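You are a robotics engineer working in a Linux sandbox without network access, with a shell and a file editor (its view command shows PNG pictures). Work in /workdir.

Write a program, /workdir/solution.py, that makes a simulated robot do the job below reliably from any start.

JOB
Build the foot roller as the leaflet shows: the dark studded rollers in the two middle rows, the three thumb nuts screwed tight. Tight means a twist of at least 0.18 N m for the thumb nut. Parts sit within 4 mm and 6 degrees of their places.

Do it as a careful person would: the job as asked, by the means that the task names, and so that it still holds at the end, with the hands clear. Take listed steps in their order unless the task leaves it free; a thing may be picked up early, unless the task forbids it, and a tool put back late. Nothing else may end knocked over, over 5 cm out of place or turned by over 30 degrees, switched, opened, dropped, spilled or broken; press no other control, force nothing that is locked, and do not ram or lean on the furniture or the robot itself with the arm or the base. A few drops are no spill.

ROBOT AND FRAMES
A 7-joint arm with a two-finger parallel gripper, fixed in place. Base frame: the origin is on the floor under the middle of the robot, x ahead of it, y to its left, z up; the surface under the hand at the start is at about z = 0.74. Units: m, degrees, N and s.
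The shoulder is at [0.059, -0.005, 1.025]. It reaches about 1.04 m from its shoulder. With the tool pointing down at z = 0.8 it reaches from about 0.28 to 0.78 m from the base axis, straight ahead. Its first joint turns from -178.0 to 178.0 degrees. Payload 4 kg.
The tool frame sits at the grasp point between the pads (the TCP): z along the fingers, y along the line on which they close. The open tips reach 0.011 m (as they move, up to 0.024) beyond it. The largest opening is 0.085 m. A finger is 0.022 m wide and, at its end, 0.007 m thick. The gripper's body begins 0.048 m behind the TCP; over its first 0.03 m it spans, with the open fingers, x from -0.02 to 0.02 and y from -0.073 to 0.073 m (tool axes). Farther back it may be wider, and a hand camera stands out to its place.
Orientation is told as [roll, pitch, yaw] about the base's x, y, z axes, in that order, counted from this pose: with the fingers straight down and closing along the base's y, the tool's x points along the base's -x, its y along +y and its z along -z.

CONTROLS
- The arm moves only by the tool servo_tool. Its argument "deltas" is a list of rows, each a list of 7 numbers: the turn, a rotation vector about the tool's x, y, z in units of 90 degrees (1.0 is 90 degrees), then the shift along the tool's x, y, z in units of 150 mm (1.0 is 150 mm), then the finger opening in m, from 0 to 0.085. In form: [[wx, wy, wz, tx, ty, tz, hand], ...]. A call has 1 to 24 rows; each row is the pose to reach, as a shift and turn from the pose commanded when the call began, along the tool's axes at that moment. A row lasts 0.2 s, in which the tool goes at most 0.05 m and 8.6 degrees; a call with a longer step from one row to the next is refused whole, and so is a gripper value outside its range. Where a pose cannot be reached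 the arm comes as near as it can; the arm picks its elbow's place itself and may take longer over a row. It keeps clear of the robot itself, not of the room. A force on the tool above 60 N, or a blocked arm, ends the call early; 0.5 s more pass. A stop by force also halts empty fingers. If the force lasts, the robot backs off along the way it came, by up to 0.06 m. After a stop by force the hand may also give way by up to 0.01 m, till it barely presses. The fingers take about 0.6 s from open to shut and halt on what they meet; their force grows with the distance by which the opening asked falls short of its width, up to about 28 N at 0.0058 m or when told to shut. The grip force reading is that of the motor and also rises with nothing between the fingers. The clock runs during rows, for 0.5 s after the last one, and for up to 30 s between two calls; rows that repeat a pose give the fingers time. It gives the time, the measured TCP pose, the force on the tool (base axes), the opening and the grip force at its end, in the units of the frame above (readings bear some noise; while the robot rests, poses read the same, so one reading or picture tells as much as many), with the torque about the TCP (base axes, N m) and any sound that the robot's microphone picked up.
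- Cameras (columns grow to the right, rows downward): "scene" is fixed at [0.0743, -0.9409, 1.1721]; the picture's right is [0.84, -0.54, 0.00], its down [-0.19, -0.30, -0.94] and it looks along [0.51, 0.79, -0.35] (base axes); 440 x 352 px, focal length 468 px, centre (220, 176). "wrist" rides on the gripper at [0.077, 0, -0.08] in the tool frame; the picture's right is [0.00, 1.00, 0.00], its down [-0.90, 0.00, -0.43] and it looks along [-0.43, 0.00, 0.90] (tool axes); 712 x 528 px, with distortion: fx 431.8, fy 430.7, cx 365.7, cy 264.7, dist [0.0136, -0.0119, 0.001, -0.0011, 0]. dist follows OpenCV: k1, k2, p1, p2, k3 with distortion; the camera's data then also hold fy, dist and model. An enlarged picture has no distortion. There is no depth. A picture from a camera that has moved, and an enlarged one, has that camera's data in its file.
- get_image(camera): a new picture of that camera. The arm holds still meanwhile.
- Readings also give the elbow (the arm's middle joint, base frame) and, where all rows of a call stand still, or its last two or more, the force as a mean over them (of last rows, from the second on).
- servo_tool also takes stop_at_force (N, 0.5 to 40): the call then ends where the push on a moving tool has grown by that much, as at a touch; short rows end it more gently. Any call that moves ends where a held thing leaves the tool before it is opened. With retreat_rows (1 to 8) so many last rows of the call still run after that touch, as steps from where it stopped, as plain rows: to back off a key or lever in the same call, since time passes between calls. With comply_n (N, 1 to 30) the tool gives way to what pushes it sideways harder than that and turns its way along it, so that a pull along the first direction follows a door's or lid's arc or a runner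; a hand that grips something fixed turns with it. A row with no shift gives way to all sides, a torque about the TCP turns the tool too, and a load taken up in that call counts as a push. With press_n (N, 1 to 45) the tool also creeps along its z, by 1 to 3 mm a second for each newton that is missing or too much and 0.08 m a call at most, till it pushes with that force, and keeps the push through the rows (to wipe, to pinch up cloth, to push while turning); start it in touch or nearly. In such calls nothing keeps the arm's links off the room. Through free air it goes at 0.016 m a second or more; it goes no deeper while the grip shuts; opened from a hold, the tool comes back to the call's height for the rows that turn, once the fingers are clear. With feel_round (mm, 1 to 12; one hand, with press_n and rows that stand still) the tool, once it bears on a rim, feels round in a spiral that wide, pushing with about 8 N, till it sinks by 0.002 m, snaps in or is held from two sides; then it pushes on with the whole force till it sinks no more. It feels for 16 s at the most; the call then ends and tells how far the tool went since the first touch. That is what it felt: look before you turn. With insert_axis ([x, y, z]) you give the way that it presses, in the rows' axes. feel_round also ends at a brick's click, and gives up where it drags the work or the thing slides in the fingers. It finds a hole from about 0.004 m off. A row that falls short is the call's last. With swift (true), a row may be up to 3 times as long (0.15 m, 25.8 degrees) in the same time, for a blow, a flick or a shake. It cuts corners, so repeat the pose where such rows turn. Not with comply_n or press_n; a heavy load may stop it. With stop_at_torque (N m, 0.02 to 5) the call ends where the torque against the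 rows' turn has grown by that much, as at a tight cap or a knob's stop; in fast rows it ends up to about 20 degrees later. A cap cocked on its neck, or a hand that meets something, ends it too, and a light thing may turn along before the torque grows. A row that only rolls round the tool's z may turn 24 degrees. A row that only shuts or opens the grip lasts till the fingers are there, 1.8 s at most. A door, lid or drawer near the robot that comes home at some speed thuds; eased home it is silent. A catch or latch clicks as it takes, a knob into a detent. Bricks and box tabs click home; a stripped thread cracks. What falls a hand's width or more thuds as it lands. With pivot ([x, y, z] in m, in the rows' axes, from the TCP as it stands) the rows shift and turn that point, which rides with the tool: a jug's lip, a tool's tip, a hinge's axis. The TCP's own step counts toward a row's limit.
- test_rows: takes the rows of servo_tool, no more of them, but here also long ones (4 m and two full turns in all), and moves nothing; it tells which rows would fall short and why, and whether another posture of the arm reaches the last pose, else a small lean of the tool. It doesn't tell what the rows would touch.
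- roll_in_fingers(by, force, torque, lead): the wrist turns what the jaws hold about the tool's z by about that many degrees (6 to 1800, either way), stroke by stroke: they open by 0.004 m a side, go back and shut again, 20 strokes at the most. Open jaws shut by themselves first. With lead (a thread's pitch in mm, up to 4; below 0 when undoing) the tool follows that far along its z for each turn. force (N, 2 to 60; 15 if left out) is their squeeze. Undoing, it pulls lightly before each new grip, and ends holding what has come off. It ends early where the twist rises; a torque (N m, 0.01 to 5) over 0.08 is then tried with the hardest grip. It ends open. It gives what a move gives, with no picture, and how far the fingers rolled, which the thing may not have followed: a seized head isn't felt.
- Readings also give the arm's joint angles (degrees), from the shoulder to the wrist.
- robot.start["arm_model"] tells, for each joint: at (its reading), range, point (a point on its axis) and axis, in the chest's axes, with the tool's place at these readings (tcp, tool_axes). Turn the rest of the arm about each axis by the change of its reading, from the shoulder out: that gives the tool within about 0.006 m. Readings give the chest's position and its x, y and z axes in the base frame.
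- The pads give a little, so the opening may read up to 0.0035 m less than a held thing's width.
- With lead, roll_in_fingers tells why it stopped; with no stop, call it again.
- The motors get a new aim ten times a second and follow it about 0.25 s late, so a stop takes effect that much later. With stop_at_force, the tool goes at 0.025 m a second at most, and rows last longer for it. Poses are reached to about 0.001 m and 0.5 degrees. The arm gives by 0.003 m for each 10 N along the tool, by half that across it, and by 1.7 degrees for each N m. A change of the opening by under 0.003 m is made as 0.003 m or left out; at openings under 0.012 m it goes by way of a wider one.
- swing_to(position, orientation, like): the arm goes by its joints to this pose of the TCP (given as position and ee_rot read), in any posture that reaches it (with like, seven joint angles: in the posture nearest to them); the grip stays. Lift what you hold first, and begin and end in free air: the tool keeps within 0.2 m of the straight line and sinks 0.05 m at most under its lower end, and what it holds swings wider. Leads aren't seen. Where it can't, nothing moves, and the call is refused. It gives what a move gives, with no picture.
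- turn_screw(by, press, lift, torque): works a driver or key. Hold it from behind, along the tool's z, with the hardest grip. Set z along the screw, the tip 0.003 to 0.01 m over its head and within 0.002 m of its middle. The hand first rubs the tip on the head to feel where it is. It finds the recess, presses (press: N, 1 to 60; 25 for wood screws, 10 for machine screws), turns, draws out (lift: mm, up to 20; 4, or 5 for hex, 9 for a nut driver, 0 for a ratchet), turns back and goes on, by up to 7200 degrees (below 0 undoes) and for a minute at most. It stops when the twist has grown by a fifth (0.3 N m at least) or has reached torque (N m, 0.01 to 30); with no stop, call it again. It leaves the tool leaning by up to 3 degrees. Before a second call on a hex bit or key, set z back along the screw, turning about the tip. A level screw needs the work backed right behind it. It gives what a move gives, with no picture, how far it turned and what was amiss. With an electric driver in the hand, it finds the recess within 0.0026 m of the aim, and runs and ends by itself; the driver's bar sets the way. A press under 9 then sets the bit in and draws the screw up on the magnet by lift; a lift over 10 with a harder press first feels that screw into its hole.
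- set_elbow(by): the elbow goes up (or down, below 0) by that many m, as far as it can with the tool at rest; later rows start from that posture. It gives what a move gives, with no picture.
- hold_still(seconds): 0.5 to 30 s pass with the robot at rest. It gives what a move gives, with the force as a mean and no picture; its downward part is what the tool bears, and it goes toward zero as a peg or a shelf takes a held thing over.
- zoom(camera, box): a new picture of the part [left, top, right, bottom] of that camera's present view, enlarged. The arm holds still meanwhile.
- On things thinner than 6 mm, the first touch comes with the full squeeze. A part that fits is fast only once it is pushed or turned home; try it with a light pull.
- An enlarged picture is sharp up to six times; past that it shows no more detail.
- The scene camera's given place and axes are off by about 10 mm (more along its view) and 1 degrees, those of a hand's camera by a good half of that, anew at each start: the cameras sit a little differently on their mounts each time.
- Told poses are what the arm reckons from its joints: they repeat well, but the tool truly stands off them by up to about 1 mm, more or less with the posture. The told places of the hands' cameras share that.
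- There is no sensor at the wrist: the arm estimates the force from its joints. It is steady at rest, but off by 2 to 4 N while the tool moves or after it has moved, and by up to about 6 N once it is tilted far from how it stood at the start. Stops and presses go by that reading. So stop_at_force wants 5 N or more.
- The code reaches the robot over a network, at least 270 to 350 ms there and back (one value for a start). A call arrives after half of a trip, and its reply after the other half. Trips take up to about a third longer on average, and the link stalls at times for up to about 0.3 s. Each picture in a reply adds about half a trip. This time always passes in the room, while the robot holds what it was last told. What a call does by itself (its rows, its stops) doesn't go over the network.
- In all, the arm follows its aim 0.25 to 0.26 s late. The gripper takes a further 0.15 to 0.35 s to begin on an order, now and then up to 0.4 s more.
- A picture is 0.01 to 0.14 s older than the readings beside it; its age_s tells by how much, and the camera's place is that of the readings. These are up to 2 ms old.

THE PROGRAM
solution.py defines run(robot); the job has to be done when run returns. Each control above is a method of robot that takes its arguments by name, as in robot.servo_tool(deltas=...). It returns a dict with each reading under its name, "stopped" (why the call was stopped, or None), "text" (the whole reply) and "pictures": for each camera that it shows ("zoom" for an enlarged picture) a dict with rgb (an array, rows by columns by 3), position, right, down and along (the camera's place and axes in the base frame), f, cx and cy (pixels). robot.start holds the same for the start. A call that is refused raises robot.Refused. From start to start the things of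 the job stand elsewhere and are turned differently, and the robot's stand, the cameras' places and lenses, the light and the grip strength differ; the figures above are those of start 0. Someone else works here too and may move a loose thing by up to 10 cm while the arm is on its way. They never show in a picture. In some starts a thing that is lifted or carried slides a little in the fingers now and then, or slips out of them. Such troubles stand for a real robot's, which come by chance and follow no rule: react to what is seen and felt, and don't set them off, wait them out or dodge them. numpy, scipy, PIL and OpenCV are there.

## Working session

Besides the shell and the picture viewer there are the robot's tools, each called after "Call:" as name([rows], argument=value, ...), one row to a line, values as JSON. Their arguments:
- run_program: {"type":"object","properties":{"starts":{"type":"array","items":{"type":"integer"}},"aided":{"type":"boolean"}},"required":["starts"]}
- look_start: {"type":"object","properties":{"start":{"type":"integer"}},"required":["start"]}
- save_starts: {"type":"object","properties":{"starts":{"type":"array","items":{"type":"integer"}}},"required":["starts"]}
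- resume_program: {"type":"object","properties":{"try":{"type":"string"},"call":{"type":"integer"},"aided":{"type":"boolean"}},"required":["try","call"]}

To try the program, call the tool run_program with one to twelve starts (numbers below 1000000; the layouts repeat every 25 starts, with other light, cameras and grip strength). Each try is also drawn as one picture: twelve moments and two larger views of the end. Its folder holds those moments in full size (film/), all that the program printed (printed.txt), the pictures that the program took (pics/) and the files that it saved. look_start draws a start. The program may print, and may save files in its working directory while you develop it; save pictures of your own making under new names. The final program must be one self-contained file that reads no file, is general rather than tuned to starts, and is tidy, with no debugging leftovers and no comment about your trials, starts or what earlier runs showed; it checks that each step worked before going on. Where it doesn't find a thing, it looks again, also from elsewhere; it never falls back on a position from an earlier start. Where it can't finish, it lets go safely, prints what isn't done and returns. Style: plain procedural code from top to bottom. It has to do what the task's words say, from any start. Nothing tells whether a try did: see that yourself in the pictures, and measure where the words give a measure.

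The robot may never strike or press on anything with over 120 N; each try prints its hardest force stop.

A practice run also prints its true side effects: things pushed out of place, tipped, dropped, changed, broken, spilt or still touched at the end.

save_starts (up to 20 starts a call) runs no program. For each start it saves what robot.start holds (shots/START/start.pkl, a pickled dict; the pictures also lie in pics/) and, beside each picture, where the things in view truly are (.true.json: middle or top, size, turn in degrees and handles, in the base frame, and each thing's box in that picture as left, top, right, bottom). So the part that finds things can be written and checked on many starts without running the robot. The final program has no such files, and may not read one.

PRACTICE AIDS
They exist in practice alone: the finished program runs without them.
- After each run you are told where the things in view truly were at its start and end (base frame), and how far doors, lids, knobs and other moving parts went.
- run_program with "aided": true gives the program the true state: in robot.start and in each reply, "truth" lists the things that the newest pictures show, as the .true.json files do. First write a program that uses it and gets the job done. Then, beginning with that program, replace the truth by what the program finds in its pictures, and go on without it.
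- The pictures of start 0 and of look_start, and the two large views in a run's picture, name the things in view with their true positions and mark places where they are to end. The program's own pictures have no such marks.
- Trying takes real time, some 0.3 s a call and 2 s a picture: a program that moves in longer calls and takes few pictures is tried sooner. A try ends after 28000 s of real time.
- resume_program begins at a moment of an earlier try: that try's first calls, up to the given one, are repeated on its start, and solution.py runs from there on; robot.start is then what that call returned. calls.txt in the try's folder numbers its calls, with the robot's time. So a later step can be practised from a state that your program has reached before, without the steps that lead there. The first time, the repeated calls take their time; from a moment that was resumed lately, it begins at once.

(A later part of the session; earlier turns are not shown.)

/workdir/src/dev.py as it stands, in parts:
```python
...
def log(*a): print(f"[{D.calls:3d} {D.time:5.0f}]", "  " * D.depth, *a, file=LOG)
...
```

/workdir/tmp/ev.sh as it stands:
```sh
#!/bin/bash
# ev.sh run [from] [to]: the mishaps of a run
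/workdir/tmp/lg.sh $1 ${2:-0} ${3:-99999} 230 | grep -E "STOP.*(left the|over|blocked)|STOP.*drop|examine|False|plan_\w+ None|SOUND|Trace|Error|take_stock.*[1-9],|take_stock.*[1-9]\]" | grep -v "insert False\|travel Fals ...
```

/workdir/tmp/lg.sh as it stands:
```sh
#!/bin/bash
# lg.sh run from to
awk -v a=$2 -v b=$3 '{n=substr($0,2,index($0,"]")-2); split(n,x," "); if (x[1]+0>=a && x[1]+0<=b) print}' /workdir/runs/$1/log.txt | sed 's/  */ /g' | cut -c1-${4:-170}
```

```bash
cd /workdir; for r in 23 25 32; do echo == $r; tmp/ev.sh 018_start$r | cut -c1-200 | head -24; done
```

```text
== 23
[316 588] plan_seating None 
[318 593] STOP in row 9: the held thing left the [0.4307, -0.1147, 0.8562] [-0.1, -0.7, 2.1] 0.0
[318 593] travel False [ 430. -114.3 786.4] y-90 l20 at [ 430.7 -114.7 856.2] y-90 l20 
[357 678] ex v47 at [ 409. -205.] -> rai[ 413.2 -201.4 748.5] ax[ -2. 100. 0.] zz0.35 m0.56/0.56 err [ 2.2 0.6 -0.5] (tilt 90 yaw -179.0)
[376 725] pick False w 0.0208 [ 406.4 -197.4 815.3] y87 l28 firm False 
[376 725] plan_seating None 
[421 829] ex v58 at [ 381. -198.] -> rai[ 383.1 -199.3 750.4] ax[ 1. 100. 0.] zz1.00 m0.84/0.84 err [ 0.1 -0.3 0.4] (tilt 0 yaw 179.0)
[439 877] STOP in row 5: the held thing left the [0.4357, -0.1512, 0.8769] [0.8, -0.3, 0.3] 0.0
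[439 877] travel False [635.7 19. 851.1] y180 l20 at [ 435.7 -151.2 876.9] y108 l17 
[478 969] ex v69 at [ 409. -170.] -> rai[ 410.2 -176.6 750.4] ax[-11. 99. -0.] zz1.00 m0.83/0.83 err [0.2 0.4 0.4] (tilt 0 yaw -173.0)
[494 1012] STOP in row 6: the held thing left the [0.4087, -0.1723, 0.8124] [0.5, 0.0, 0.5] 0.0
[494 1012] pick False w 0.0 [ 408.7 -172.3 812.4] y97 l20 firm True 
[534 1098] ex v80 at [ 416. -184.] -> rai[ 415.2 -177. 750.4] ax[-12. 99. -0.] zz1.00 m0.84/0.83 err [ 0.2 -0. 0.4] (tilt 0 yaw -173.0)
[776 1925] STOP in row 11: the held thing left the [0.6744, -0.3832, 0.858] [0.8, -0.6, 0.5] 0.0
[776 1925] travel False [ 633.4 -213.8 859.2] y144 l44 at [ 674.4 -383.2 858. ] y144 l44 
[815 2001] ex v108 at [ 731. -429.] -> nut[ 733.1 -430.3 755.3] ax[ 3. -2. -100.] zz-1.00 m0.62/0.59 err [ 0.1 -0.3 1.3] (tilt 180 yaw -22.0)
[831 2035] pick False w 0.0257 [ 723.6 -426.1 805.9] y146 l45 firm False 
[831 2035] plan_seating None 
[877 2131] ex v119 at [ 437. -345.] -> nut[ 436.9 -349.3 753.2] ax[ -4. 100. -2.] zz-0.02 m0.44/0.44 err [-0.1 -0.3 0.2] (tilt 90 yaw -178.0)
== 25
[471 1063] pick False w 0.0 [ 434.6 -505. 768.9] y147 l0 firm True 
[512 1143] ex v61 at [ 486. -548.] -> nut[ 486.1 -546. 749. ] ax[ -1. 3. 100.] zz1.00 m0.70/0.69 err [ 0.1 -0. 1. ] (tilt 0 yaw 34.0)
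== 32
[154 284] STOP in row 6: the held thing left the [0.6762, 0.2057, 0.8592] [-0.7, -1.3, -1.3] 0.0
[154 284] travel False [ 639.7 -204.4 819.1] y-85 l0 at [676.2 205.7 859.2] y-90 l0 
[193 373] ex v32 at [703. 201.] -> stu[701.1 202.7 762.7] ax[ 0. 100. 1.] zz1.00 m0.50/0.45 err [0.1 0.7 0.7] (tilt 118 yaw -90.0) 
[411 753] STOP in row 6: the held thing left the [0.6418, -0.4019, 0.8235] [-0.9, -0.9, -0.6] 0.0
[411 753] pick False w 0.0 [ 641.8 -401.9 823.5] y180 l20 firm True 
[450 831] ex v62 at [ 647. -394.] -> rai[ 647.3 -396.9 762.4] ax[-100. 1. -0.] zz1.00 m0.82/0.82 err [0.3 0.1 0.4] (tilt 0 yaw -90.0)
```

```bash
cd /workdir; for r in 018_start16 018_start13 018_start25 018_start26 018_start27 018_start29 018_start32 018_start23; do echo == $r; grep -E "roll:|tighten" runs/$r/log.txt | sed 's/the twist at the wrist rose to the torque asked for/ROSE/; s/  */ /g' | awk '/roll/{printf "%s/%s ", $(NF-8), $(NF-7)} /tighten/{print $NF}'; done; sed -n '572,577p' runs/018_start16/calls.txt | cut -c1-400; ls runs/018_start16 | grep -v pkl
```

```text
== 018_start16
None/720.0 None/720.0 None/720.0 ROSE/2.0 None/45.0 ROSE/10.0 True
None/720.0 None/720.0 ROSE/691.0 None/45.0 None/45.0 None/45.0 False
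== 018_start13
None/720.0 None/720.0 None/720.0 ROSE/12.0 ROSE/1.0 True
None/720.0 None/720.0 None/720.0 ROSE/2.0 ROSE/1.0 True
None/720.0 None/720.0 None/720.0 ROSE/2.0 ROSE/2.0 True
== 018_start25
None/720.0 None/720.0 None/720.0 ROSE/12.0 ROSE/15.0 True
None/720.0 None/720.0 None/720.0 ROSE/12.0 ROSE/1.0 True
None/720.0 None/720.0 None/720.0 ROSE/12.0 ROSE/1.0 True
== 018_start26
None/720.0 None/720.0 None/720.0 ROSE/12.0 ROSE/1.0 True
None/720.0 None/720.0 None/720.0 ROSE/1.0 ROSE/19.0 True
None/720.0 None/720.0 None/720.0 ROSE/12.0 ROSE/1.0 True
== 018_start27
None/720.0 None/720.0 None/720.0 ROSE/11.0 ROSE/1.0 True
None/720.0 None/720.0 None/720.0 ROSE/2.0 ROSE/24.0 True
None/720.0 None/720.0 None/720.0 ROSE/2.0 ROSE/1.0 True
== 018_start29
None/720.0 None/720.0 None/720.0 ROSE/12.0 ROSE/1.0 True
None/720.0 None/720.0 None/720.0 ROSE/1.0 ROSE/2.0 True
None/720.0 None/720.0 None/720.0 ROSE/12.0 ROSE/1.0 True
== 018_start32
None/720.0 None/720.0 ROSE/680.0 ROSE/10.0 True
None/720.0 None/720.0 None/720.0 ROSE/2.0 ROSE/28.0 True
None/720.0 None/720.0 ROSE/682.0 ROSE/10.0 True
== 018_start23
None/720.0 None/720.0 None/720.0 ROSE/11.0 ROSE/2.0 True
None/720.0 None/720.0 None/720.0 ROSE/2.0 ROSE/2.0 True
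None/720.0 None/720.0 None/720.0 ROSE/2.0 ROSE/1.0 True
572 1335.9 s servo_tool
573 1337.2 s servo_tool
574 1404.3 s roll_in_fingers
575 1405.5 s servo_tool
576 1427.9 s roll_in_fingers
577 1429.2 s servo_tool
calls.txt
film
film.png
log.txt
pics
printed.txt
solution.py
```

```bash
cd /workdir; cat src/e3.py src/e4.py; sed -n 1,63p src/explib.py; cat runs/00[6-8]_start8/printed.txt | cut -c1-220 | head -90
```

```text
def things(robot):
    r=robot.get_image(camera='scene');return r['truth']
def nuts(robot):
    print('   nuts',[(t['centre'],t['yaw'],t['tilt']) for t in things(robot) if 'nut' in t['name'] or 'frame' in t['name']])
def run(robot):
    init(robot)
    Z=np.array([0,0,1.]);c=np.array([0.64,-0.1,0])
    T=things(robot)
    t=[t for t in T if 'nut' in t['name']][0]
    p=np.array(t['centre']);p[2]=0.7485
    R=ori(180);g=p-R[:,2]*0.018
    move(S['p']+Z*0.04,R,hand=0.044)
    move(g+Z*0.1,R,hand=0.044,hold=1)
    move(g+Z*0.03,R,hold=1);snap('nut above')
    move(g,R,step=0.025,hold=1);snap('nut around')
    move(hand=0);snap('nut gripped')
    move(g+Z*0.1,R);snap('nut held')
    g=c+Z*(0.809+0.0085+0.018)
    move(g+Z*0.04,R);move(g+Z*0.008,R,hold=1);snap('nut over')
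    r=move(g-Z*0.012,R,step=0.005,stop_at_force=5);print(r['text']);snap('nut on')
    nuts(robot)
    for k in range(4):
        r=note(robot.roll_in_fingers(by=360,force=15,torque=0.3,lead=1.0));print(r['text'].replace('\n',' | '));nuts(robot);snap('turned')
def things(robot):
    r=robot.get_image(camera='scene');return r['truth']
def nuts(robot):
    print('   nuts',[(t['centre'],t['yaw'],t['tilt']) for t in things(robot) if 'nut' in t['name'] or 'frame' in t['name']][:2])
def short(r): print(' | '.join(l for l in r['text'].split('\n') if not l.startswith(('chest','elbow','joint'))))
def run(robot):
    init(robot);note(robot.hold_still(seconds=0.5))
    Z=np.array([0,0,1.]);c=np.array([0.64,-0.1,0])
    for k in range(3):
        r=note(robot.roll_in_fingers(by=1080,force=15,torque=0.3,lead=1.0));short(r);nuts(robot)
    S['hand']=0.038
    r=move(hand=0);short(r)
    R=S['R'];p=S['p']
    for k in range(5):
        r=note(robot.servo_tool(deltas=[[0,0,0.5/90,0,0,0,0]]*3));short(r)
    nuts(robot)
    move(hand=0.04);move(S['p']+Z*0.1)
    sc=robot.get_image(camera='scene')['pictures']['scene']
    az=np.degrees(np.arctan2(sc['along'][1],sc['along'][0]))
    p=np.array([0.45,0.1,sc['position'][2]-0.1])
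    def zoomat():
        Y=np.array([sc['right'],sc['down'],sc['along']])@(S['p']+Z*0.1-sc['position']);u,v=Y[:2]/Y[2]*sc['f']+[sc['cx'],sc['cy']]
        h=0.16/Y[2]*sc['f'];v=max(v,h)
        snap('outline',box=[int(u-h*1.25),int(v-h),int(u+h*1.25),int(v+h)],cam='scene')
    p[2]=0.9
    az=np.degrees(np.arctan2(*(p-sc['position'])[1::-1]))
    swing(p,ori(az+180));zoomat()
    move(hand=0.026);zoomat()
    move(p,ori(az+270));zoomat()
    swing([0.75,-0.45,0.95],ori(180+50,75,50));snap('back')
import numpy as np, cv2, pickle, time
from scipy.spatial.transform import Rotation as Rot
R0=np.diag([-1.,1.,-1.])
S={}
def rot_of(e): return Rot.from_euler('xyz',e,degrees=True).as_matrix()@R0
def euler_of(R): return Rot.from_matrix(R@R0).as_euler('xyz',degrees=True)
def Rz(a): return Rot.from_euler('z',a,degrees=True).as_matrix()
def ori(yaw,lean=0,toward=0):
    ax=np.array([np.sin(np.radians(toward)),-np.cos(np.radians(toward)),0])
    return Rot.from_rotvec(ax*np.radians(lean)).as_matrix()@Rz(yaw)@R0
def note(r):
    if 'position' in r:
        S['p']=np.array(r['position']);S['R']=rot_of(r['ee_rot']);S['q']=np.array(r['joint angles']);S['r']=r
    return r
def init(robot):
    S['robot']=robot;S['hand']=0.085;note(robot.start);S['pics']=[]
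    S['arm']=robot.start.get('arm_model') or ARM
ARM={'at': [-9.73, 30.06, -45.29, 79.69, 21.3, 78.89, 144.24], 'range': [[-175.0, 175.0], [-126.0, 126.0], [-175.0, 175.0], [2.0, 145.0], [-175.0, 175.0], [-117.0, 117.0], [-175.0, 175.0]], 'point': [[0.06, 0.0, -0.1284], [0.0591, -0.0053, 0.0], [0.1619, -0.0294, 0.1821], [0.2627, -0.0421, 0.3664], [0.4257, 0.0823, 0.3287], [0.51, 0.1432, 0.3084], [0.51, 0.1433, 0.1409]], 'axis': [[0.0, 0.0, 1.0], [0.169, 0.9856, 0.0], [-0.4938, 0.0847, -0.8655], [-0.4873, 0.7973, 0.356], [-0.797, -0.5728, 0.1918], [-0.5837, 0.812, -0.0004], [-0.0009, -0.0001, 1.0]], 'slides': [False, False, False, False, False, False, False], 'tcp': [0.5102, 0.1433, -0.0011], 'tool_axes': [[-1.0, 0.001, -0.0009], [0.001, 1.0, 0.0001], [0.0009, 0.0001, -1.0]]}
def fk(q):
    a=S.get('arm',ARM);R=np.eye(3);t=np.array([0,0,1.0249]);P=[];A=[]
    for i in range(7):
        p=np.array(a['point'][i]);x=np.array(a['axis'][i])
        P.append(R@p+t);A.append(R@x)
        Ri=cv2.Rodrigues(x/np.linalg.norm(x)*np.radians(q[i]-a['at'][i]))[0]
        t=t+R@(p-Ri@p);R=R@Ri
    return R@np.array(a['tcp'])+t,R@np.array(a['tool_axes']).T,np.array(P),np.array(A)
def ik(p,R):
    az=np.degrees(np.arctan2(p[1],p[0]-0.06));best=None
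    rg=np.array(S.get('arm',ARM)['range'])
    for q7 in (0,120,-120):
        q=np.array([az,50,0,60,0,60,q7],float)
        q[0]=az*np.sign(S.get('arm',ARM)['axis'][0][2])
        for it in range(60):
            t,Rt,P,A=fk(q)
            e=np.r_[p-t,0.3*Rot.from_matrix(R@Rt.T).as_rotvec()]
            J=np.vstack([np.cross(A,t-P).T,0.3*A.T]);J[:,2]=0
            d=np.degrees(J.T@np.linalg.solve(J@J.T+1e-4*np.eye(6),e))
            q=np.clip(q+d*min(1,25/max(np.abs(d).max(),1e-9)),rg[:,0],rg[:,1])
            if np.linalg.norm(e)<2e-4: return q
    return None
def swing(p,R):
    p=np.array(p,float);q=ik(p,R)
    r=note(S['robot'].swing_to(position=[float(x) for x in p],orientation=[float(x) for x in euler_of(R)],like=[float(x) for x in q]))
    print('swing',np.round(p,3),np.round(q),r['position'],r['ee_rot'],r['joint angles'],r['stopped'],r['time_s'])
    return r
def move(p=None,R=None,hand=None,step=0.04,hold=0,**kw):
    p=S['p'] if p is None else np.array(p,float);R=S['R'] if R is None else R
    if hand is not None:S['hand']=hand
    while True:
        d=S['R'].T@(p-S['p']);w=Rot.from_matrix(S['R'].T@R).as_rotvec(degrees=True)
        n=max(1,int(np.ceil(max(np.linalg.norm(d)/step,np.linalg.norm(w)/8))))
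        m=min(n,24-hold)
        rows=[[*(w*k/n/90),*(d*k/n/0.15),S['hand']] for k in range(1,m+1)]
        rows+=[rows[-1]]*hold
        r=note(S['robot'].servo_tool(deltas=[[float(x) for x in a] for a in rows],**kw))
        if m==n or r['stopped']:break
    print('move',np.round(p,4),r['position'],r['ee_rot'],r['joint angles'],r['force'],r['gripper_width'],r['gripper_force'],r['stopped'],r['time_s'])
    return r
def snap(tag='',box=None,cam='wrist'):
    r=S['robot'].get_image(camera=cam) if box is None else S['robot'].zoom(camera=cam,box=box)
    pic=dict(r['pictures'][cam if box is None else 'zoom'],tag=tag,p=S['p'],R=S['R'],truth=r.get('truth'),text=r['text'])
    pickle.dump(pic,open(f'pic{len(S["pics"]):03d}.pkl','wb'));S['pics'].append(0)
    return pic
swing [0.55 0.1  0.9 ] [11. 34.  0. 88.  0. 58. 79.] [0.5503, 0.1002, 0.9] [-0.1, 0.0, -90.3] [10.4, 33.8, -1.5, 87.9, 1.0, 58.5, 77.5] None 12.7
move [0.552  0.126  0.8565] [0.5518, 0.1259, 0.8557] [-0.2, 0.0, -89.8] [14.0, 38.0, -0.3, 89.4, 0.2, 52.8, 75.8] [-1.0, -0.1, -0.1] 0.046 0.1 None 14.1
move [0.552  0.126  0.7765] [0.5524, 0.126, 0.7768] [0.4, 0.0, -89.8] [13.9, 45.1, -0.6, 93.4, 0.9, 41.1, 75.2] [-0.5, 0.1, 0.6] 0.046 0.1 None 16.4
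move [0.5524 0.126  0.7768] [0.5523, 0.1258, 0.7773] [0.4, -0.1, -89.8] [13.9, 45.0, -0.6, 93.5, 0.9, 41.1, 75.2] [-1.0, 0.4, 0.6] 0.0312 40.8 None 18.3
move [0.552  0.126  0.8565] [0.5514, 0.1262, 0.8566] [0.0, 0.0, -90.3] [13.4, 37.8, -1.4, 89.6, 1.0, 52.5, 74.7] [0.2, -0.5, -0.8] 0.0312 41.1 None 19.5
move [ 0.666  -0.1592  0.8695] [0.6676, -0.1595, 0.8684] [-0.2, 0.3, -89.6] [-15.6, 52.4, -1.6, 56.9, 1.1, 71.0, 104.7] [-1.0, -0.1, 0.4] 0.0312 40.8 None 22.4
move [ 0.666  -0.1592  0.8145] [0.6661, -0.1584, 0.8153] [0.2, -0.3, -90.2] [-14.5, 55.0, 0.3, 61.8, 0.0, 62.9, 104.5] [-0.4, 0.3, -0.6] 0.0312 41.5 None 23.8
move [ 0.666  -0.1592  0.7855] [0.6671, -0.1598, 0.7886] [-0.2, 0.1, -90.2] [-14.9, 57.4, -0.1, 61.8, 0.0, 61.0, 104.6] [1.1, 0.2, 1.5] 0.0312 41.1 stopped in row 6: the force on the tool changed by as much as was asked;
  seat [ 1.1 -0.6 -0.9]
move [ 0.6671 -0.1598  0.7886] [0.666, -0.159, 0.7886] [-0.2, 0.1, -90.2] [-14.9, 57.3, -0.1, 62.1, 0.1, 60.8, 104.6] [1.6, -0.2, 0.9] 0.04 0.1 None 27.8
move [ 0.666  -0.1592  0.8695] [0.6659, -0.1595, 0.8703] [0.1, 0.0, -89.7] [-15.2, 51.7, -0.7, 57.9, 0.6, 70.3, 104.8] [0.2, 0.2, -1.0] 0.04 0.0 None 29.2
move [0.676  0.254  0.8565] [0.6765, 0.2538, 0.8553] [0.0, 0.0, -90.3] [22.2, 59.2, -0.1, 44.6, 0.1, 76.2, 67.4] [0.4, -0.4, -0.1] 0.046 0.1 None 33.0
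move [0.676  0.254  0.7765] [0.6763, 0.2535, 0.7767] [-0.2, 0.0, -89.8] [22.0, 64.0, -0.5, 49.0, 0.5, 67.2, 67.7] [1.4, 0.5, 0.2] 0.046 0.0 None 35.3
move [0.6763 0.2535 0.7767] [0.6765, 0.2536, 0.7772] [-0.1, 0.0, -89.8] [22.0, 64.0, -0.5, 49.0, 0.5, 67.1, 67.7] [0.7, 0.4, 2.2] 0.0312 41.1 None 37.2
move [0.676  0.254  0.8565] [0.6757, 0.2536, 0.8563] [-0.2, -0.1, -89.8] [22.6, 59.2, 1.1, 44.5, -1.0, 76.5, 68.3] [0.3, -0.2, -0.8] 0.0312 41.0 None 38.5
move [ 0.666  -0.0408  0.8695] [0.6643, -0.0397, 0.8683] [0.1, 0.1, -90.1] [-4.0, 48.8, -0.1, 64.6, -0.1, 66.6, 93.9] [-0.6, 0.4, -0.2] 0.0312 40.5 None 41.4
move [ 0.666  -0.0408  0.8145] [0.6666, -0.0414, 0.815] [0.1, 0.0, -90.1] [-4.2, 52.6, -0.3, 67.1, 0.4, 60.1, 93.7] [0.3, 0.1, 0.4] 0.0312 40.3 None 42.8
move [ 0.666  -0.0408  0.7855] [0.6667, -0.0409, 0.7883] [0.3, -0.1, -90.1] [-4.2, 54.6, -0.5, 68.4, 0.5, 56.7, 93.5] [-0.2, -0.2, 4.7] 0.0312 40.9 None 45.3
  seat [ 0.7 -0.1 -1.2]
move [ 0.6667 -0.0409  0.7883] [0.6667, -0.0409, 0.7883] [0.1, -0.1, -90.1] [-4.2, 54.7, -0.5, 68.2, 0.5, 57.0, 93.5] [0.1, 0.3, 1.2] 0.04 0.0 None 47.1
move [ 0.666  -0.0408  0.8695] [0.6652, -0.0409, 0.8665] [0.2, -0.1, -90.1] [-4.5, 49.0, -1.1, 64.5, 0.9, 66.3, 93.2] [-0.2, 0.9, -0.1] 0.04 0.1 None 48.5
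move [0.676  0.126  0.8565] [0.6752, 0.1268, 0.8563] [-0.2, 0.2, -89.7] [10.6, 53.0, -1.7, 58.1, 1.2, 69.2, 78.2] [0.0, -0.6, 0.5] 0.046 0.1 None 51.0
move [0.676  0.126  0.7765] [0.676, 0.1254, 0.7769] [0.1, 0.0, -90.3] [11.3, 58.3, -0.2, 62.3, 0.3, 59.4, 78.2] [1.7, 0.5, 0.3] 0.046 0.0 None 53.3
move [0.676  0.1254 0.7769] [0.6761, 0.1254, 0.7773] [0.1, 0.0, -90.3] [11.3, 58.2, -0.2, 62.3, 0.3, 59.4, 78.2] [1.4, 0.2, 0.5] 0.0312 40.9 None 55.4
move [0.676  0.126  0.8565] [0.6758, 0.1264, 0.8568] [-0.1, -0.1, -89.7] [11.1, 53.0, -0.9, 57.9, 0.8, 69.3, 78.3] [0.4, 0.6, -1.2] 0.0312 41.0 None 56.7
move [ 0.614  -0.1592  0.8695] [0.6139, -0.1587, 0.8686] [0.0, 0.0, -90.1] [-17.1, 45.0, -1.8, 72.4, 1.4, 62.7, 105.0] [0.4, 0.7, -1.1] 0.0312 40.8 None 59.5
move [ 0.614  -0.1592  0.8145] [0.614, -0.1594, 0.8148] [0.0, -0.1, -90.2] [-17.2, 49.0, -1.9, 75.3, 1.8, 55.7, 104.7] [-0.4, -0.3, -0.5] 0.0312 40.9 None 61.0
move [ 0.614  -0.1592  0.7855] [0.615, -0.1594, 0.7884] [-0.1, -0.1, -89.7] [-17.2, 51.2, -2.1, 76.2, 2.2, 52.7, 104.8] [0.0, -0.3, 2.4] 0.0312 41.0 stopped in row 6: the force on the tool changed by as much as was asked
  seat [ 1.  -0.2 -1.1]
move [ 0.615  -0.1594  0.7884] [0.6149, -0.1594, 0.7884] [-0.1, -0.1, -89.7] [-17.2, 51.2, -2.1, 76.2, 2.2, 52.7, 104.8] [-0.1, -0.3, 2.1] 0.04 0.1 None 65.2
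move [ 0.614  -0.1592  0.8695] [0.6131, -0.16, 0.8695] [0.2, 0.3, -90.2] [-18.0, 44.8, -3.1, 72.6, 2.1, 62.5, 104.7] [-1.2, -0.3, 0.3] 0.04 0.1 None 66.6
move [0.7341 0.126  0.856 ] [0.734, 0.1265, 0.8553] [14.9, -0.1, -89.8] [12.1, 50.6, 0.4, 65.3, 3.6, 49.5, 76.3] [0.7, 0.1, 0.4] 0.046 0.0 None 69.8
move [0.7341 0.126  0.776 ] [0.7343, 0.1254, 0.7764] [15.0, 0.3, -90.3] [11.9, 56.5, 0.3, 68.9, 4.1, 39.9, 75.1] [0.7, -0.2, 0.8] 0.046 0.0 None 72.1
move [0.7343 0.1254 0.7764] [0.7338, 0.1258, 0.7768] [15.1, 0.3, -90.3] [11.9, 56.4, 0.3, 69.1, 4.1, 39.8, 75.1] [0.9, 0.0, 0.9] 0.0316 40.7 None 74.0
move [0.7341 0.126  0.856 ] [0.7341, 0.1259, 0.8542] [14.5, -0.2, -89.8] [11.6, 50.9, -0.6, 64.7, 4.6, 50.3, 75.9] [1.8, -0.5, -1.5] 0.0316 41.2 None 75.3
move [ 0.614  -0.0408  0.8695] [0.6134, -0.0404, 0.8702] [0.4, 0.2, -90.0] [-6.0, 42.0, -2.8, 78.2, 1.9, 59.4, 93.0] [1.1, 0.5, -0.6] 0.0316 40.5 None 77.8
move [ 0.614  -0.0408  0.8145] [0.6144, -0.0413, 0.8141] [0.0, -0.2, -90.0] [-5.7, 46.7, -2.6, 80.6, 2.7, 52.8, 92.3] [-0.3, 0.0, 0.3] 0.0316 40.7 None 79.2
move [ 0.614  -0.0408  0.7855] [0.6152, -0.0402, 0.7883] [0.0, -0.1, -90.0] [-5.7, 49.0, -2.7, 81.5, 2.9, 49.6, 92.1] [-0.8, -0.1, 1.9] 0.0316 40.6 stopped in row 6: the force on the tool changed by as much as was asked;
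  seat [ 1.2  0.6 -1.2]
move [ 0.6152 -0.0402  0.7883] [0.6152, -0.0402, 0.7883] [0.0, -0.2, -90.0] [-5.7, 49.0, -2.7, 81.5, 2.9, 49.6, 92.1] [-1.0, 0.1, 1.5] 0.0404 0.1 None 83.3
move [ 0.614  -0.0408  0.8695] [0.6134, -0.0412, 0.8703] [0.0, 0.2, -90.0] [-6.6, 42.3, -3.8, 77.7, 2.8, 60.1, 92.4] [1.1, 1.0, 0.0] 0.0404 0.1 None 84.9
move [0.552  0.254  0.8565] [0.5511, 0.2544, 0.8553] [-0.1, -0.1, -89.9] [25.6, 43.2, -2.9, 78.9, 2.4, 58.0, 61.0] [-0.2, 1.6, -0.9] 0.046 0.1 None 88.2
move [0.552  0.254  0.7765] [0.5527, 0.253, 0.7766] [-0.1, 0.0, -90.0] [25.3, 49.9, -3.0, 82.2, 3.1, 48.1, 60.7] [1.3, 0.1, 0.9] 0.046 0.1 None 90.5
move [0.5527 0.253  0.7766] [0.5528, 0.2531, 0.777] [0.0, 0.0, -90.0] [25.4, 49.8, -3.0, 82.3, 3.1, 48.0, 60.6] [1.4, -0.1, 0.7] 0.0312 39.8 None 92.4
move [0.552  0.254  0.8565] [0.552, 0.2544, 0.8562] [0.0, 0.0, -90.0] [25.1, 43.3, -3.8, 78.8, 3.1, 58.2, 60.5] [0.1, -1.0, -0.9] 0.0312 40.5 None 93.8
move [ 0.7149 -0.1592  0.8692] [0.714, -0.1591, 0.8688] [12.3, 0.3, -90.0] [-18.0, 50.1, -5.6, 63.5, 1.2, 54.8, 104.2] [0.7, 0.4, -0.9] 0.0312 40.0 None 97.5
move [ 0.7149 -0.1592  0.8142] [0.7144, -0.1598, 0.8146] [12.1, -0.3, -90.0] [-17.6, 53.8, -5.3, 66.3, 2.0, 48.2, 103.7] [0.0, -0.9, -0.5] 0.0312 40.5 None 98.9
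move [ 0.7149 -0.1592  0.7852] [0.7156, -0.1597, 0.7881] [11.9, -0.1, -90.0] [-17.7, 56.2, -5.4, 66.6, 2.2, 45.9, 103.7] [-0.4, -0.4, 5.0] 0.0312 40.7 None 101.4
  seat [ 0.7 -0.5 -1.1]
move [ 0.7156 -0.1597  0.7881] [0.7156, -0.1597, 0.788] [11.8, -0.2, -90.1] [-17.7, 56.2, -5.4, 66.7, 2.2, 45.8, 103.7] [-0.4, -0.2, 0.9] 0.04 0.1 None 103.2
move [ 0.7149 -0.1592  0.8692] [0.7144, -0.1591, 0.866] [11.8, 0.1, -90.1] [-18.1, 50.6, -6.3, 62.9, 2.2, 55.2, 103.4] [0.2, 0.0, -0.2] 0.04 0.1 None 104.6
move [0.614  0.126  0.8565] [0.6136, 0.1262, 0.8571] [0.4, 0.2, -89.7] [10.6, 44.5, -3.7, 75.9, 3.0, 59.3, 75.5] [0.6, -0.3, 0.8] 0.046 0.0 None 107.7
move [0.614  0.126  0.7765] [0.6135, 0.1257, 0.7765] [-0.2, -0.1, -90.2] [10.7, 51.4, -3.6, 78.8, 3.7, 50.2, 74.5] [0.0, -0.2, 1.1] 0.046 0.1 None 110.0
move [0.6135 0.1257 0.7765] [0.6137, 0.1256, 0.7769] [-0.1, 0.0, -90.1] [10.7, 51.3, -3.6, 78.7, 3.7, 50.2, 74.5] [-0.2, -0.3, 1.2] 0.0312 41.1 None 112.0
move [0.614  0.126  0.8565] [0.6135, 0.1257, 0.8556] [-0.2, -0.1, -90.2] [10.3, 45.0, -4.5, 75.2, 3.7, 60.1, 74.5] [1.0, -0.5, -0.5] 0.0312 41.1 None 113.2
move [ 0.7149 -0.0408  0.8692] [0.7162, -0.0404, 0.8693] [11.9, 0.1, -89.9] [-6.4, 47.7, -4.7, 68.1, 3.3, 52.3, 91.9] [0.9, 0.3, 0.3] 0.0312 40.8 None 115.6
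move [ 0.7149 -0.0408  0.8142] [0.7144, -0.0402, 0.8141] [12.1, 0.1, -89.8] [-6.5, 51.4, -4.7, 71.8, 3.9, 44.9, 91.6] [-0.3, -0.8, 0.4] 0.0312 41.1 None 117.0
move [ 0.7149 -0.0408  0.7852] [0.7153, -0.0412, 0.7882] [12.3, 0.0, -90.1] [-6.4, 53.5, -4.6, 72.7, 4.2, 41.6, 91.1] [0.9, -0.5, 2.1] 0.0312 40.9 stopped in row 6: the force on the tool changed by as much as was asked; 
  seat [ 0.4 -0.4 -1. ]
move [ 0.7153 -0.0412  0.7882] [0.7147, -0.0419, 0.7884] [12.3, 0.0, -90.1] [-6.5, 53.4, -4.6, 72.9, 4.2, 41.6, 91.2] [0.3, -0.5, 1.1] 0.04 0.1 None 121.2
move [ 0.7149 -0.0408  0.8692] [0.7152, -0.04, 0.8692] [11.7, 0.0, -90.1] [-6.6, 47.8, -5.4, 68.1, 4.2, 52.6, 91.1] [0.6, 0.0, 0.6] 0.04 0.0 None 122.6
move [0.614  0.254  0.8565] [0.6141, 0.2544, 0.8552] [-0.1, -0.2, -90.2] [23.2, 50.5, -3.1, 63.8, 2.8, 66.0, 63.5] [0.6, -1.0, 0.1] 0.046 0.1 None 125.9
move [0.614  0.254  0.7765] [0.6141, 0.2535, 0.7768] [0.2, 0.1, -89.7] [22.8, 55.8, -3.5, 68.2, 3.4, 55.9, 63.7] [1.0, 0.3, 0.6] 0.046 0.0 None 128.2
move [0.6141 0.2535 0.7768] [0.6141, 0.2534, 0.7771] [0.2, 0.2, -89.7] [22.8, 55.8, -3.5, 68.2, 3.4, 55.9, 63.7] [1.1, 0.4, 0.7] 0.0312 40.9 None 130.1
move [0.614  0.254  0.8565] [0.6147, 0.254, 0.8567] [-0.1, 0.0, -90.2] [22.6, 50.3, -4.0, 63.7, 3.3, 66.1, 63.3] [0.9, 0.1, -1.2] 0.0312 40.4 None 131.3
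move [ 0.562  -0.1592  0.8695] [0.5618, -0.159, 0.8694] [-0.1, 0.0, -90.1] [-21.0, 39.2, -5.6, 84.3, 4.3, 56.8, 104.2] [0.7, 1.7, -0.5] 0.0312 40.1 None 134.8
move [ 0.562  -0.1592  0.8145] [0.5623, -0.1595, 0.8149] [0.0, -0.2, -89.7] [-20.1, 43.6, -4.0, 87.4, 3.8, 49.0, 104.9] [1.0, 0.0, -0.6] 0.0312 40.6 None 136.2
move [ 0.562  -0.1592  0.7855] [0.5629, -0.1591, 0.7883] [0.2, 0.0, -90.1] [-20.1, 46.0, -4.0, 88.5, 4.0, 45.4, 104.4] [1.2, 0.2, 1.5] 0.0312 40.3 stopped in row 6: the force on the tool changed by as much as was asked; 
  seat [ 0.9  0.1 -1.2]
move [ 0.5629 -0.1591  0.7883] [0.5621, -0.1585, 0.7883] [0.2, 0.0, -90.1] [-20.1, 45.9, -4.0, 88.7, 4.0, 45.3, 104.3] [1.1, 0.1, 1.2] 0.04 0.0 None 140.6
move [ 0.562  -0.1592  0.8695] [0.5626, -0.1593, 0.8698] [0.3, 0.0, -90.1] [-20.8, 39.0, -5.1, 84.6, 3.8, 56.3, 104.6] [-0.6, -0.1, -0.9] 0.04 0.0 None 142.0
move [0.7341 0.254  0.856 ] [0.7325, 0.2545, 0.8544] [14.7, 0.0, -89.8] [23.0, 56.2, -0.1, 53.3, 6.8, 57.0, 64.1] [0.4, -0.9, -0.7] 0.046 0.0 None 145.9
move [0.7341 0.254  0.776 ] [0.7342, 0.2535, 0.776] [14.8, 0.1, -89.8] [22.9, 61.6, 0.0, 56.8, 7.5, 48.2, 63.0] [0.8, -1.1, 1.3] 0.046 0.1 None 148.2
move [0.7342 0.2535 0.776 ] [0.7344, 0.254, 0.7767] [14.8, 0.1, -90.1] [23.0, 61.6, 0.1, 56.8, 7.5, 48.2, 62.6] [-0.5, -0.8, 0.7] 0.0316 40.6 None 150.1
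move [0.7341 0.254  0.856 ] [0.7336, 0.254, 0.8555] [15.0, -0.1, -90.0] [22.8, 56.2, -0.6, 53.3, 7.6, 57.0, 63.5] [1.0, -0.4, 0.1] 0.0316 40.9 None 151.5
move [ 0.562  -0.0408  0.8695] [0.5619, -0.041, 0.8691] [0.4, 0.2, -90.1] [-7.8, 36.3, -4.4, 90.0, 3.0, 53.4, 92.3] [0.1, 0.5, -0.2] 0.0316 40.7 None 154.6
move [ 0.562  -0.0408  0.8145] [0.5618, -0.0413, 0.8144] [-0.2, -0.1, -89.7] [-7.4, 41.5, -4.2, 92.3, 4.0, 46.6, 91.8] [1.5, -0.4, 0.3] 0.0316 40.4 None 156.0
move [ 0.562  -0.0408  0.7855] [0.5628, -0.0407, 0.7883] [-0.2, -0.1, -90.2] [-7.2, 44.1, -4.1, 93.1, 4.3, 43.2, 91.0] [0.1, -0.9, 2.0] 0.0316 40.5 stopped in row 6: the force on the tool changed by as much as was asked;
  seat [ 0.8  0.1 -1.2]
move [ 0.5628 -0.0407  0.7883] [0.5628, -0.0407, 0.7883] [-0.2, -0.1, -90.2] [-7.2, 44.1, -4.0, 93.1, 4.3, 43.2, 91.0] [0.1, -0.8, 1.8] 0.0404 0.0 None 160.2
move [ 0.562  -0.0408  0.8695] [0.5614, -0.0408, 0.8699] [0.1, -0.1, -90.2] [-8.0, 36.4, -5.3, 89.8, 4.0, 53.9, 91.2] [1.1, 0.2, -1.2] 0.0404 0.0 None 161.6
move [ 0.6395 -0.3     0.877 ] [0.6413, -0.2998, 0.8762] [-0.3, 19.8, -180.0] [-27.0, 44.2, 10.1, 76.7, -25.6, 45.6, 49.1] [0.1, -1.2, 0.9] 0.0344 0.0 None 165.5
move [ 0.6395 -0.3     0.777 ] [0.639, -0.3006, 0.7762] [0.1, 20.0, -179.8] [-29.6, 52.1, 5.4, 81.5, -28.3, 32.4, 54.7] [1.4, -0.9, 0.8] 0.0344 0.0 None 167.8
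move [ 0.639  -0.3006  0.7762] [0.6391, -0.3006, 0.7766] [0.1, 20.1, -179.8] [-29.6, 52.0, 5.4, 81.5, -28.3, 32.4, 54.7] [1.4, -1.0, 1.0] 0.018 41.2 None 169.3
move [ 0.6395 -0.3     0.877 ] [0.6393, -0.2994, 0.8772] [0.2, 20.0, -179.7] [-26.6, 43.7, 10.6, 77.6, -26.0, 45.0, 49.8] [0.0, -1.5, 0.3] 0.018 40.2 None 170.7
move [0.6345 0.0185 0.884 ] [0.6358, 0.0182, 0.8844] [0.1, 20.2, 179.7] [15.5, 33.7, 20.1, 97.7, -20.7, 31.3, 15.1] [0.4, -0.8, -0.7] 0.018 41.1 None 173.6
move [0.6345 0.0185 0.84  ] [0.6345, 0.019, 0.8403] [-0.3, 19.8, -179.8] [12.5, 37.6, 16.1, 99.9, -22.9, 25.3, 18.1] [0.4, -1.3, -0.1] 0.018 40.6 None 175.0
move [0.6345 0.0185 0.8   ] [0.6341, 0.0188, 0.8058] [0.1, 20.1, 179.8] [11.2, 41.0, 13.6, 101.6, -24.3, 19.6, 19.0] [0.6, -1.2, 1.3] 0.018 41.0 stopped in row 9: the force on the tool changed by as much as was asked; th
  seat [-0.4  0.3  1.8]
move [0.6341 0.0188 0.8058] [0.6343, 0.0188, 0.8058] [0.1, 20.1, 179.8] [11.2, 41.0, 13.6, 101.6, -24.3, 19.6, 19.0] [1.2, -1.1, 0.9] 0.0304 0.0 None 180.0
```

```bash
cd /workdir; cat > src/e5.py <<'EOF'
import numpy as np
def nut(robot):
    T=robot.get_image(camera='scene')['truth']
    t=[t for t in T if 'nut' in t['name'] and abs(t['centre'][1]+.045)<.01]
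    return [(x['yaw'],x['centre'][2]) for x in t]
def run(robot):
    r=robot.roll_in_fingers(by=660,force=15,torque=0.15,lead=1.0); print(r['stopped'],r['fingers rolled'],nut(robot))
    r=robot.servo_tool(deltas=[[0,0,-24/90,0,0,0,0.038],[0,0,-48/90,0,0,0,0.038]])
    r=robot.servo_tool(deltas=[[0,0,0,0,0,0,0]]); print(r['gripper_width'],r['gripper_force'],r['torque'])
    out=[]
    for k in range(30):
        r=robot.servo_tool(deltas=[[0,0,3/90,0,0,0,0]]*2)
        n=nut(robot) if k%2 else ''
        out.append(f"{r['ee_rot'][2]:.0f}:{r['torque'][2]:.2f}:{r['gripper_width']*1000:.1f}{n}")
    print(*out)
EOF
cp src/e5.py solution.py
```

```text
(no output)
```

Call:
resume_program(try="018_start16", call=573, aided=true)

```text
start 16: the program ran to its end; ended at 1442 s after 49 calls; force stops 0; side effects: fr nut0 is still touched; picture: runs/019_start16/film.png
truly, at the start (base frame, m): foot roller frame middle [0.635, -0.046, 0.774], turned -92.0 degrees; ribbed roller middle [0.552, 0.304, 0.762], turned -90.0 degrees; ribbed roller middle [0.614, 0.176, 0.762], turned -90.0 degrees; studded roller middle [0.552, 0.176, 0.762], turned -90.0 degrees; studded roller middle [0.676, 0.304, 0.762], turned -90.0 degrees; studded roller middle [0.676, 0.176, 0.762], turned -90.0 degrees; studded roller middle [0.738, 0.176, 0.762], turned -90.0 degrees; ribbed roller middle [0.614, 0.304, 0.762], turned -90.0 degrees; ribbed roller middle [0.738, 0.304, 0.762], turned -90.0 degrees; cover rail middle [0.645, -0.25, 0.762], turned -90.0 degrees; cover rail middle [0.645, -0.302, 0.762], turned -90.0 degrees; cover rail middle [0.645, -0.354, 0.762], turned -90.0 degrees; thumb nut middle [0.495, -0.459, 0.748], turned 105.0 degrees;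 thumb nut middle [0.668, -0.446, 0.754], turned 26.0 degrees; thumb nut middle [0.75, -0.452, 0.754], turned 57.0 degrees; roller tray middle [0.645, 0.24, 0.748], turned -90.0 degrees
truly, at the end (base frame, m): foot roller frame middle [0.635, -0.046, 0.774], turned -92.0 degrees; ribbed roller middle [0.555, -0.103, 0.773], turned -92.0 degrees; ribbed roller middle [0.559, 0.016, 0.773], turned -92.0 degrees; studded roller middle [0.612, 0.014, 0.773], turned -92.0 degrees; studded roller middle [0.66, -0.105, 0.773], turned -92.0 degrees; studded roller middle [0.664, 0.012, 0.773], turned -92.0 degrees; studded roller middle [0.608, -0.104, 0.773], turned -92.0 degrees; ribbed roller middle [0.712, -0.108, 0.773], turned -92.0 degrees; ribbed roller middle [0.715, 0.011, 0.773], turned -92.0 degrees; cover rail middle [0.639, 0.073, 0.789], turned -92.0 degrees; cover rail middle [0.636, -0.045, 0.789], turned -92.0 degrees; cover rail middle [0.632, -0.164, 0.789], turned -92.0 degrees; thumb nut middle [0.635, -0.046, 0.807], turned 90.0 degrees; thumb nut middle [0.639, 0.073, 0.807], turned 14.0 degrees; thumb nut middle [0.43, -0.45, 0.748], turned 57.0 degrees; foot roller leaflet middle [0.878, -0.05, 0.873], turned -90.0 degrees
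None 660.0 [(161.0, 0.808)]
0.026 22.8 [0.24, 0.05, -0.07]
100:-0.16:26.0 98:-0.01:26.0[(155.0, 0.808)] 95:-0.18:26.0 92:-0.06:26.0[(149.0, 0.808)] 89:-0.03:26.0 86:-0.06:26.0[(143.0, 0.808)] 83:-0.02:26.0 80:-0.09:26.0[(137.0, 0.808)] 76:-0.12:26.0 74:-0.14:26.0[(131.0, 0.808)] 71:-0.13:26.0 67:-0.12:26.0[(125.0, 0.808)] 64:0.03:26.0 61:-0.06:26.0[(119.0, 0.808)] 58:-0.01:26.0 56:0.01:26.0[] 53:-0.02:26.0 50:-0.12:26.0[] 47:-0.05:26.0 44:0.01:26.0[] 41:-0.03:26.0 38:0.03:26.0[] 35:0.04:26.0 32:0.04:25.6[] 28:-0.12:25.6 26:-0.17:25.2[] 23:-0.05:25.2 20:0.00:25.2[] 17:0.03:25.2 14:0.16:25.2[]
```

```bash
cd /workdir; cat > tmp/nuts.py <<'EOF'
import re,sys
for run in sys.argv[1:]:
    out=[];kind=None
    for ln in open(f'/workdir/runs/{run}/log.txt'):
        if m:=re.search(r'--- (\w+)',ln): kind=m[1];rolls=[]
        if kind!='nut': continue
        if m:=re.search(r'see_held.*yaw (\S+)\)',ln): y0=float(m[1])
        if m:=re.search(r'roll: (None|the).*? (\d+)\.\d \[',ln): rolls.append(('' if m[1]=='None' else 'R')+m[2])
        if m:=re.search(r'sits_right.*yaw (\S+)\)',ln): out.append(f"{(y0-float(m[1])+180)%360-180:.0f} ({' '.join(r for r in rolls if r!='720')})")
    print(run,' | '.join(out))
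EOF
python tmp/nuts.py 018_start{13,16,23,25,26,27,29,32} 016_start20 017_start15 014_start{3,11}
```

```text
018_start13 22 (R12 R1) | 22 (R2 R1) | 23 (R2 R2)
018_start16 17 (R2 45 R10)
018_start23 21 (R11 R2) | 21 (R2 R2) | 21 (R2 R1)
018_start25 17 (R12 R15) | 20 (R12 R1) | 21 (R12 R1)
018_start26 22 (R12 R1) | 23 (R1 R19) | 33 (R12 R1)
018_start27 24 (R11 R1) | 22 (R2 R24) | 22 (R2 R1)
018_start29 22 (R12 R1) | 22 (R1 R2) | 22 (R12 R1)
018_start32 19 (R680 R10) | 28 (R2 R28) | 27 (R682 R10)
016_start20 20 (R28 R2) | 20 (R11 R1) | 18 (R16 45 R19)
017_start15 22 (R1 R2) | 25 (R1 R2) | 21 (R2 R2)
014_start3 
014_start11 
```

```bash
cd /workdir; grep -n "roll_in" runs/018_start29/calls.txt | head -5; cat > src/e5.py <<'EOF'
import numpy as np
def nut(robot):
    T=robot.get_image(camera='wrist')['truth']
    return [t['yaw'] for t in T if 'nut' in t['name'] and abs(t['centre'][1]+.021)<.01][0]
def run(robot):
    r=robot.roll_in_fingers(by=660,force=15,torque=0.15,lead=1.0); print(r['stopped'],r['fingers rolled'],nut(robot))
    r=robot.servo_tool(deltas=[[0,0,-24/90,0,0,0,0.038],[0,0,-48/90,0,0,0,0.038]])
    r=robot.servo_tool(deltas=[[0,0,0,0,0,0,0]]); r=robot.hold_still(seconds=1); print(r['gripper_width'],r['gripper_force'],r['torque'])
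    r=robot.servo_tool(deltas=[[0,0,k*5/90,0,0,0,0] for k in range(1,7)])
    out=[]
    for k in range(36):
        q=[]
        for j in range(4):
            r=robot.servo_tool(deltas=[[0,0,0.4/90,0,0,0,0]]); q.append(r['torque'][2])
        out.append(f"{r['ee_rot'][2]:.0f}/{nut(robot):.0f}:{np.mean(q):.2f}±{np.std(q):.2f}")
    print(*out)
EOF
cp src/e5.py solution.py
```

```text
421:421 802.8 s roll_in_fingers
426:426 866.7 s roll_in_fingers
431:431 931.0 s roll_in_fingers
436:436 957.6 s roll_in_fingers
441:441 974.6 s roll_in_fingers
```

Call:
resume_program(try="018_start29", call=430, aided=true)

```text
start 29: the program ran to its end; ended at 1103 s after 186 calls; force stops 0; side effects: fr nut1 is still touched; picture: runs/020_start29/film.png
truly, at the start (base frame, m): foot roller frame middle [0.648, -0.139, 0.774], turned -90.0 degrees; ribbed roller middle [0.552, 0.204, 0.762], turned -90.0 degrees; ribbed roller middle [0.614, 0.076, 0.762], turned -90.0 degrees; studded roller middle [0.552, 0.076, 0.762], turned -90.0 degrees; studded roller middle [0.676, 0.204, 0.762], turned -90.0 degrees; studded roller middle [0.676, 0.076, 0.762], turned -90.0 degrees; studded roller middle [0.738, 0.076, 0.762], turned -90.0 degrees; ribbed roller middle [0.614, 0.204, 0.762], turned -90.0 degrees; ribbed roller middle [0.738, 0.204, 0.762], turned -90.0 degrees; cover rail middle [0.645, -0.35, 0.762], turned -90.0 degrees; cover rail middle [0.645, -0.402, 0.762], turned -90.0 degrees; cover rail middle [0.645, -0.454, 0.762], turned -90.0 degrees; thumb nut middle [0.488, -0.411, 0.748], turned 96.0 degrees; thumb nut middle [0.393, -0.174, 0.748], turned -148.0 degrees; thumb nut middle [0.858, -0.438, 0.748], turned 67.0 degrees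; cover rail tray middle [0.645, -0.44, 0.748], turned -90.0 degrees
truly, at the end (base frame, m): foot roller frame middle [0.648, -0.139, 0.774], turned -90.0 degrees; ribbed roller middle [0.571, -0.199, 0.773], turned -90.0 degrees; ribbed roller middle [0.57, -0.081, 0.773], turned -90.0 degrees; studded roller middle [0.623, -0.2, 0.773], turned -90.0 degrees; studded roller middle [0.674, -0.199, 0.773], turned -90.0 degrees; studded roller middle [0.622, -0.08, 0.773], turned -89.0 degrees; studded roller middle [0.674, -0.08, 0.773], turned -90.0 degrees; ribbed roller middle [0.727, -0.199, 0.773], turned -90.0 degrees; ribbed roller middle [0.727, -0.081, 0.773], turned -90.0 degrees; cover rail middle [0.648, -0.021, 0.789], turned -90.0 degrees; cover rail middle [0.649, -0.14, 0.789], turned -90.0 degrees; cover rail middle [0.649, -0.258, 0.789], turned -90.0 degrees; thumb nut middle [0.488, -0.411, 0.748], turned 96.0 degrees; thumb nut middle [0.648, -0.021, 0.807], turned -161.0 degrees; thumb nut middle [0.858, -0.438, 0.748], turned 67.0 degrees; roller tray middle [0.645, 0.14, 0.748], turned -90.0 degrees
None 660.0 -77.0
0.026 25.6 [-0.2, 0.2, -0.03]
74/-109:-0.08±0.04 72/-110:-0.17±0.02 71/-112:-0.16±0.01 69/-114:-0.21±0.06 68/-115:-0.16±0.02 66/-117:-0.13±0.01 64/-119:-0.12±0.04 63/-120:-0.17±0.01 62/-121:-0.19±0.06 60/-123:-0.23±0.03 58/-125:-0.08±0.06 56/-127:-0.14±0.05 55/-128:-0.16±0.02 54/-129:-0.09±0.01 52/-131:-0.05±0.02 50/-133:-0.01±0.01 49/-134:-0.09±0.04 47/-136:-0.09±0.01 45/-138:-0.09±0.02 44/-139:-0.06±0.02 42/-141:-0.07±0.01 41/-142:0.02±0.04 39/-144:0.04±0.03 38/-145:0.00±0.04 36/-147:0.10±0.03 34/-148:0.05±0.03 32/-150:0.03±0.02 31/-152:-0.00±0.04 30/-153:0.01±0.03 28/-155:0.06±0.03 26/-156:0.08±0.03 25/-157:0.11±0.02 23/-158:0.15±0.03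 22/-159:0.15±0.05 20/-160:0.14±0.04 18/-161:0.13±0.03
```

```bash
cd /workdir; cat > src/e5.py <<'EOF'
import numpy as np
def nut(robot):
    T=robot.get_image(camera='wrist')['truth']
    return [t['yaw'] for t in T if 'nut' in t['name'] and abs(t['centre'][1]+.021)<.01][0]
def tq(robot):
    return np.mean([robot.hold_still(seconds=0.5)['torque'][2] for _ in range(2)])
def run(robot):
    r=robot.roll_in_fingers(by=690,force=15,torque=0.15,lead=1.0); print(r['stopped'],r['fingers rolled'],nut(robot))
    r=robot.servo_tool(deltas=[[0,0,-24/90,0,0,0,0.036],[0,0,-48/90,0,0,0,0.036]])
    for k in range(14):
        r=robot.servo_tool(deltas=[[0,0,0,0,0,0,0]]); z=tq(robot)
        r=robot.servo_tool(deltas=[[0,0,j*(1.5 if k<12 else 3)/90,0,0,0,0] for j in range(1,6)]); a=r['torque'][2]; b=tq(robot); f=r['gripper_force']; y=r['ee_rot'][2]
        r=robot.servo_tool(deltas=[[0,0,0,0,0,0,0.036]]); c=r['torque'][2]; d=tq(robot)
        print(f"{y:.1f}>{r['ee_rot'][2]:.1f} nut{nut(robot):.0f} shut {z:.2f} turned {a:.2f} {b:.2f} open {c:.2f} {d:.2f} diff {b-d:.2f} f{f}")
EOF
cp src/e5.py solution.py
```

```text
(no output)
```

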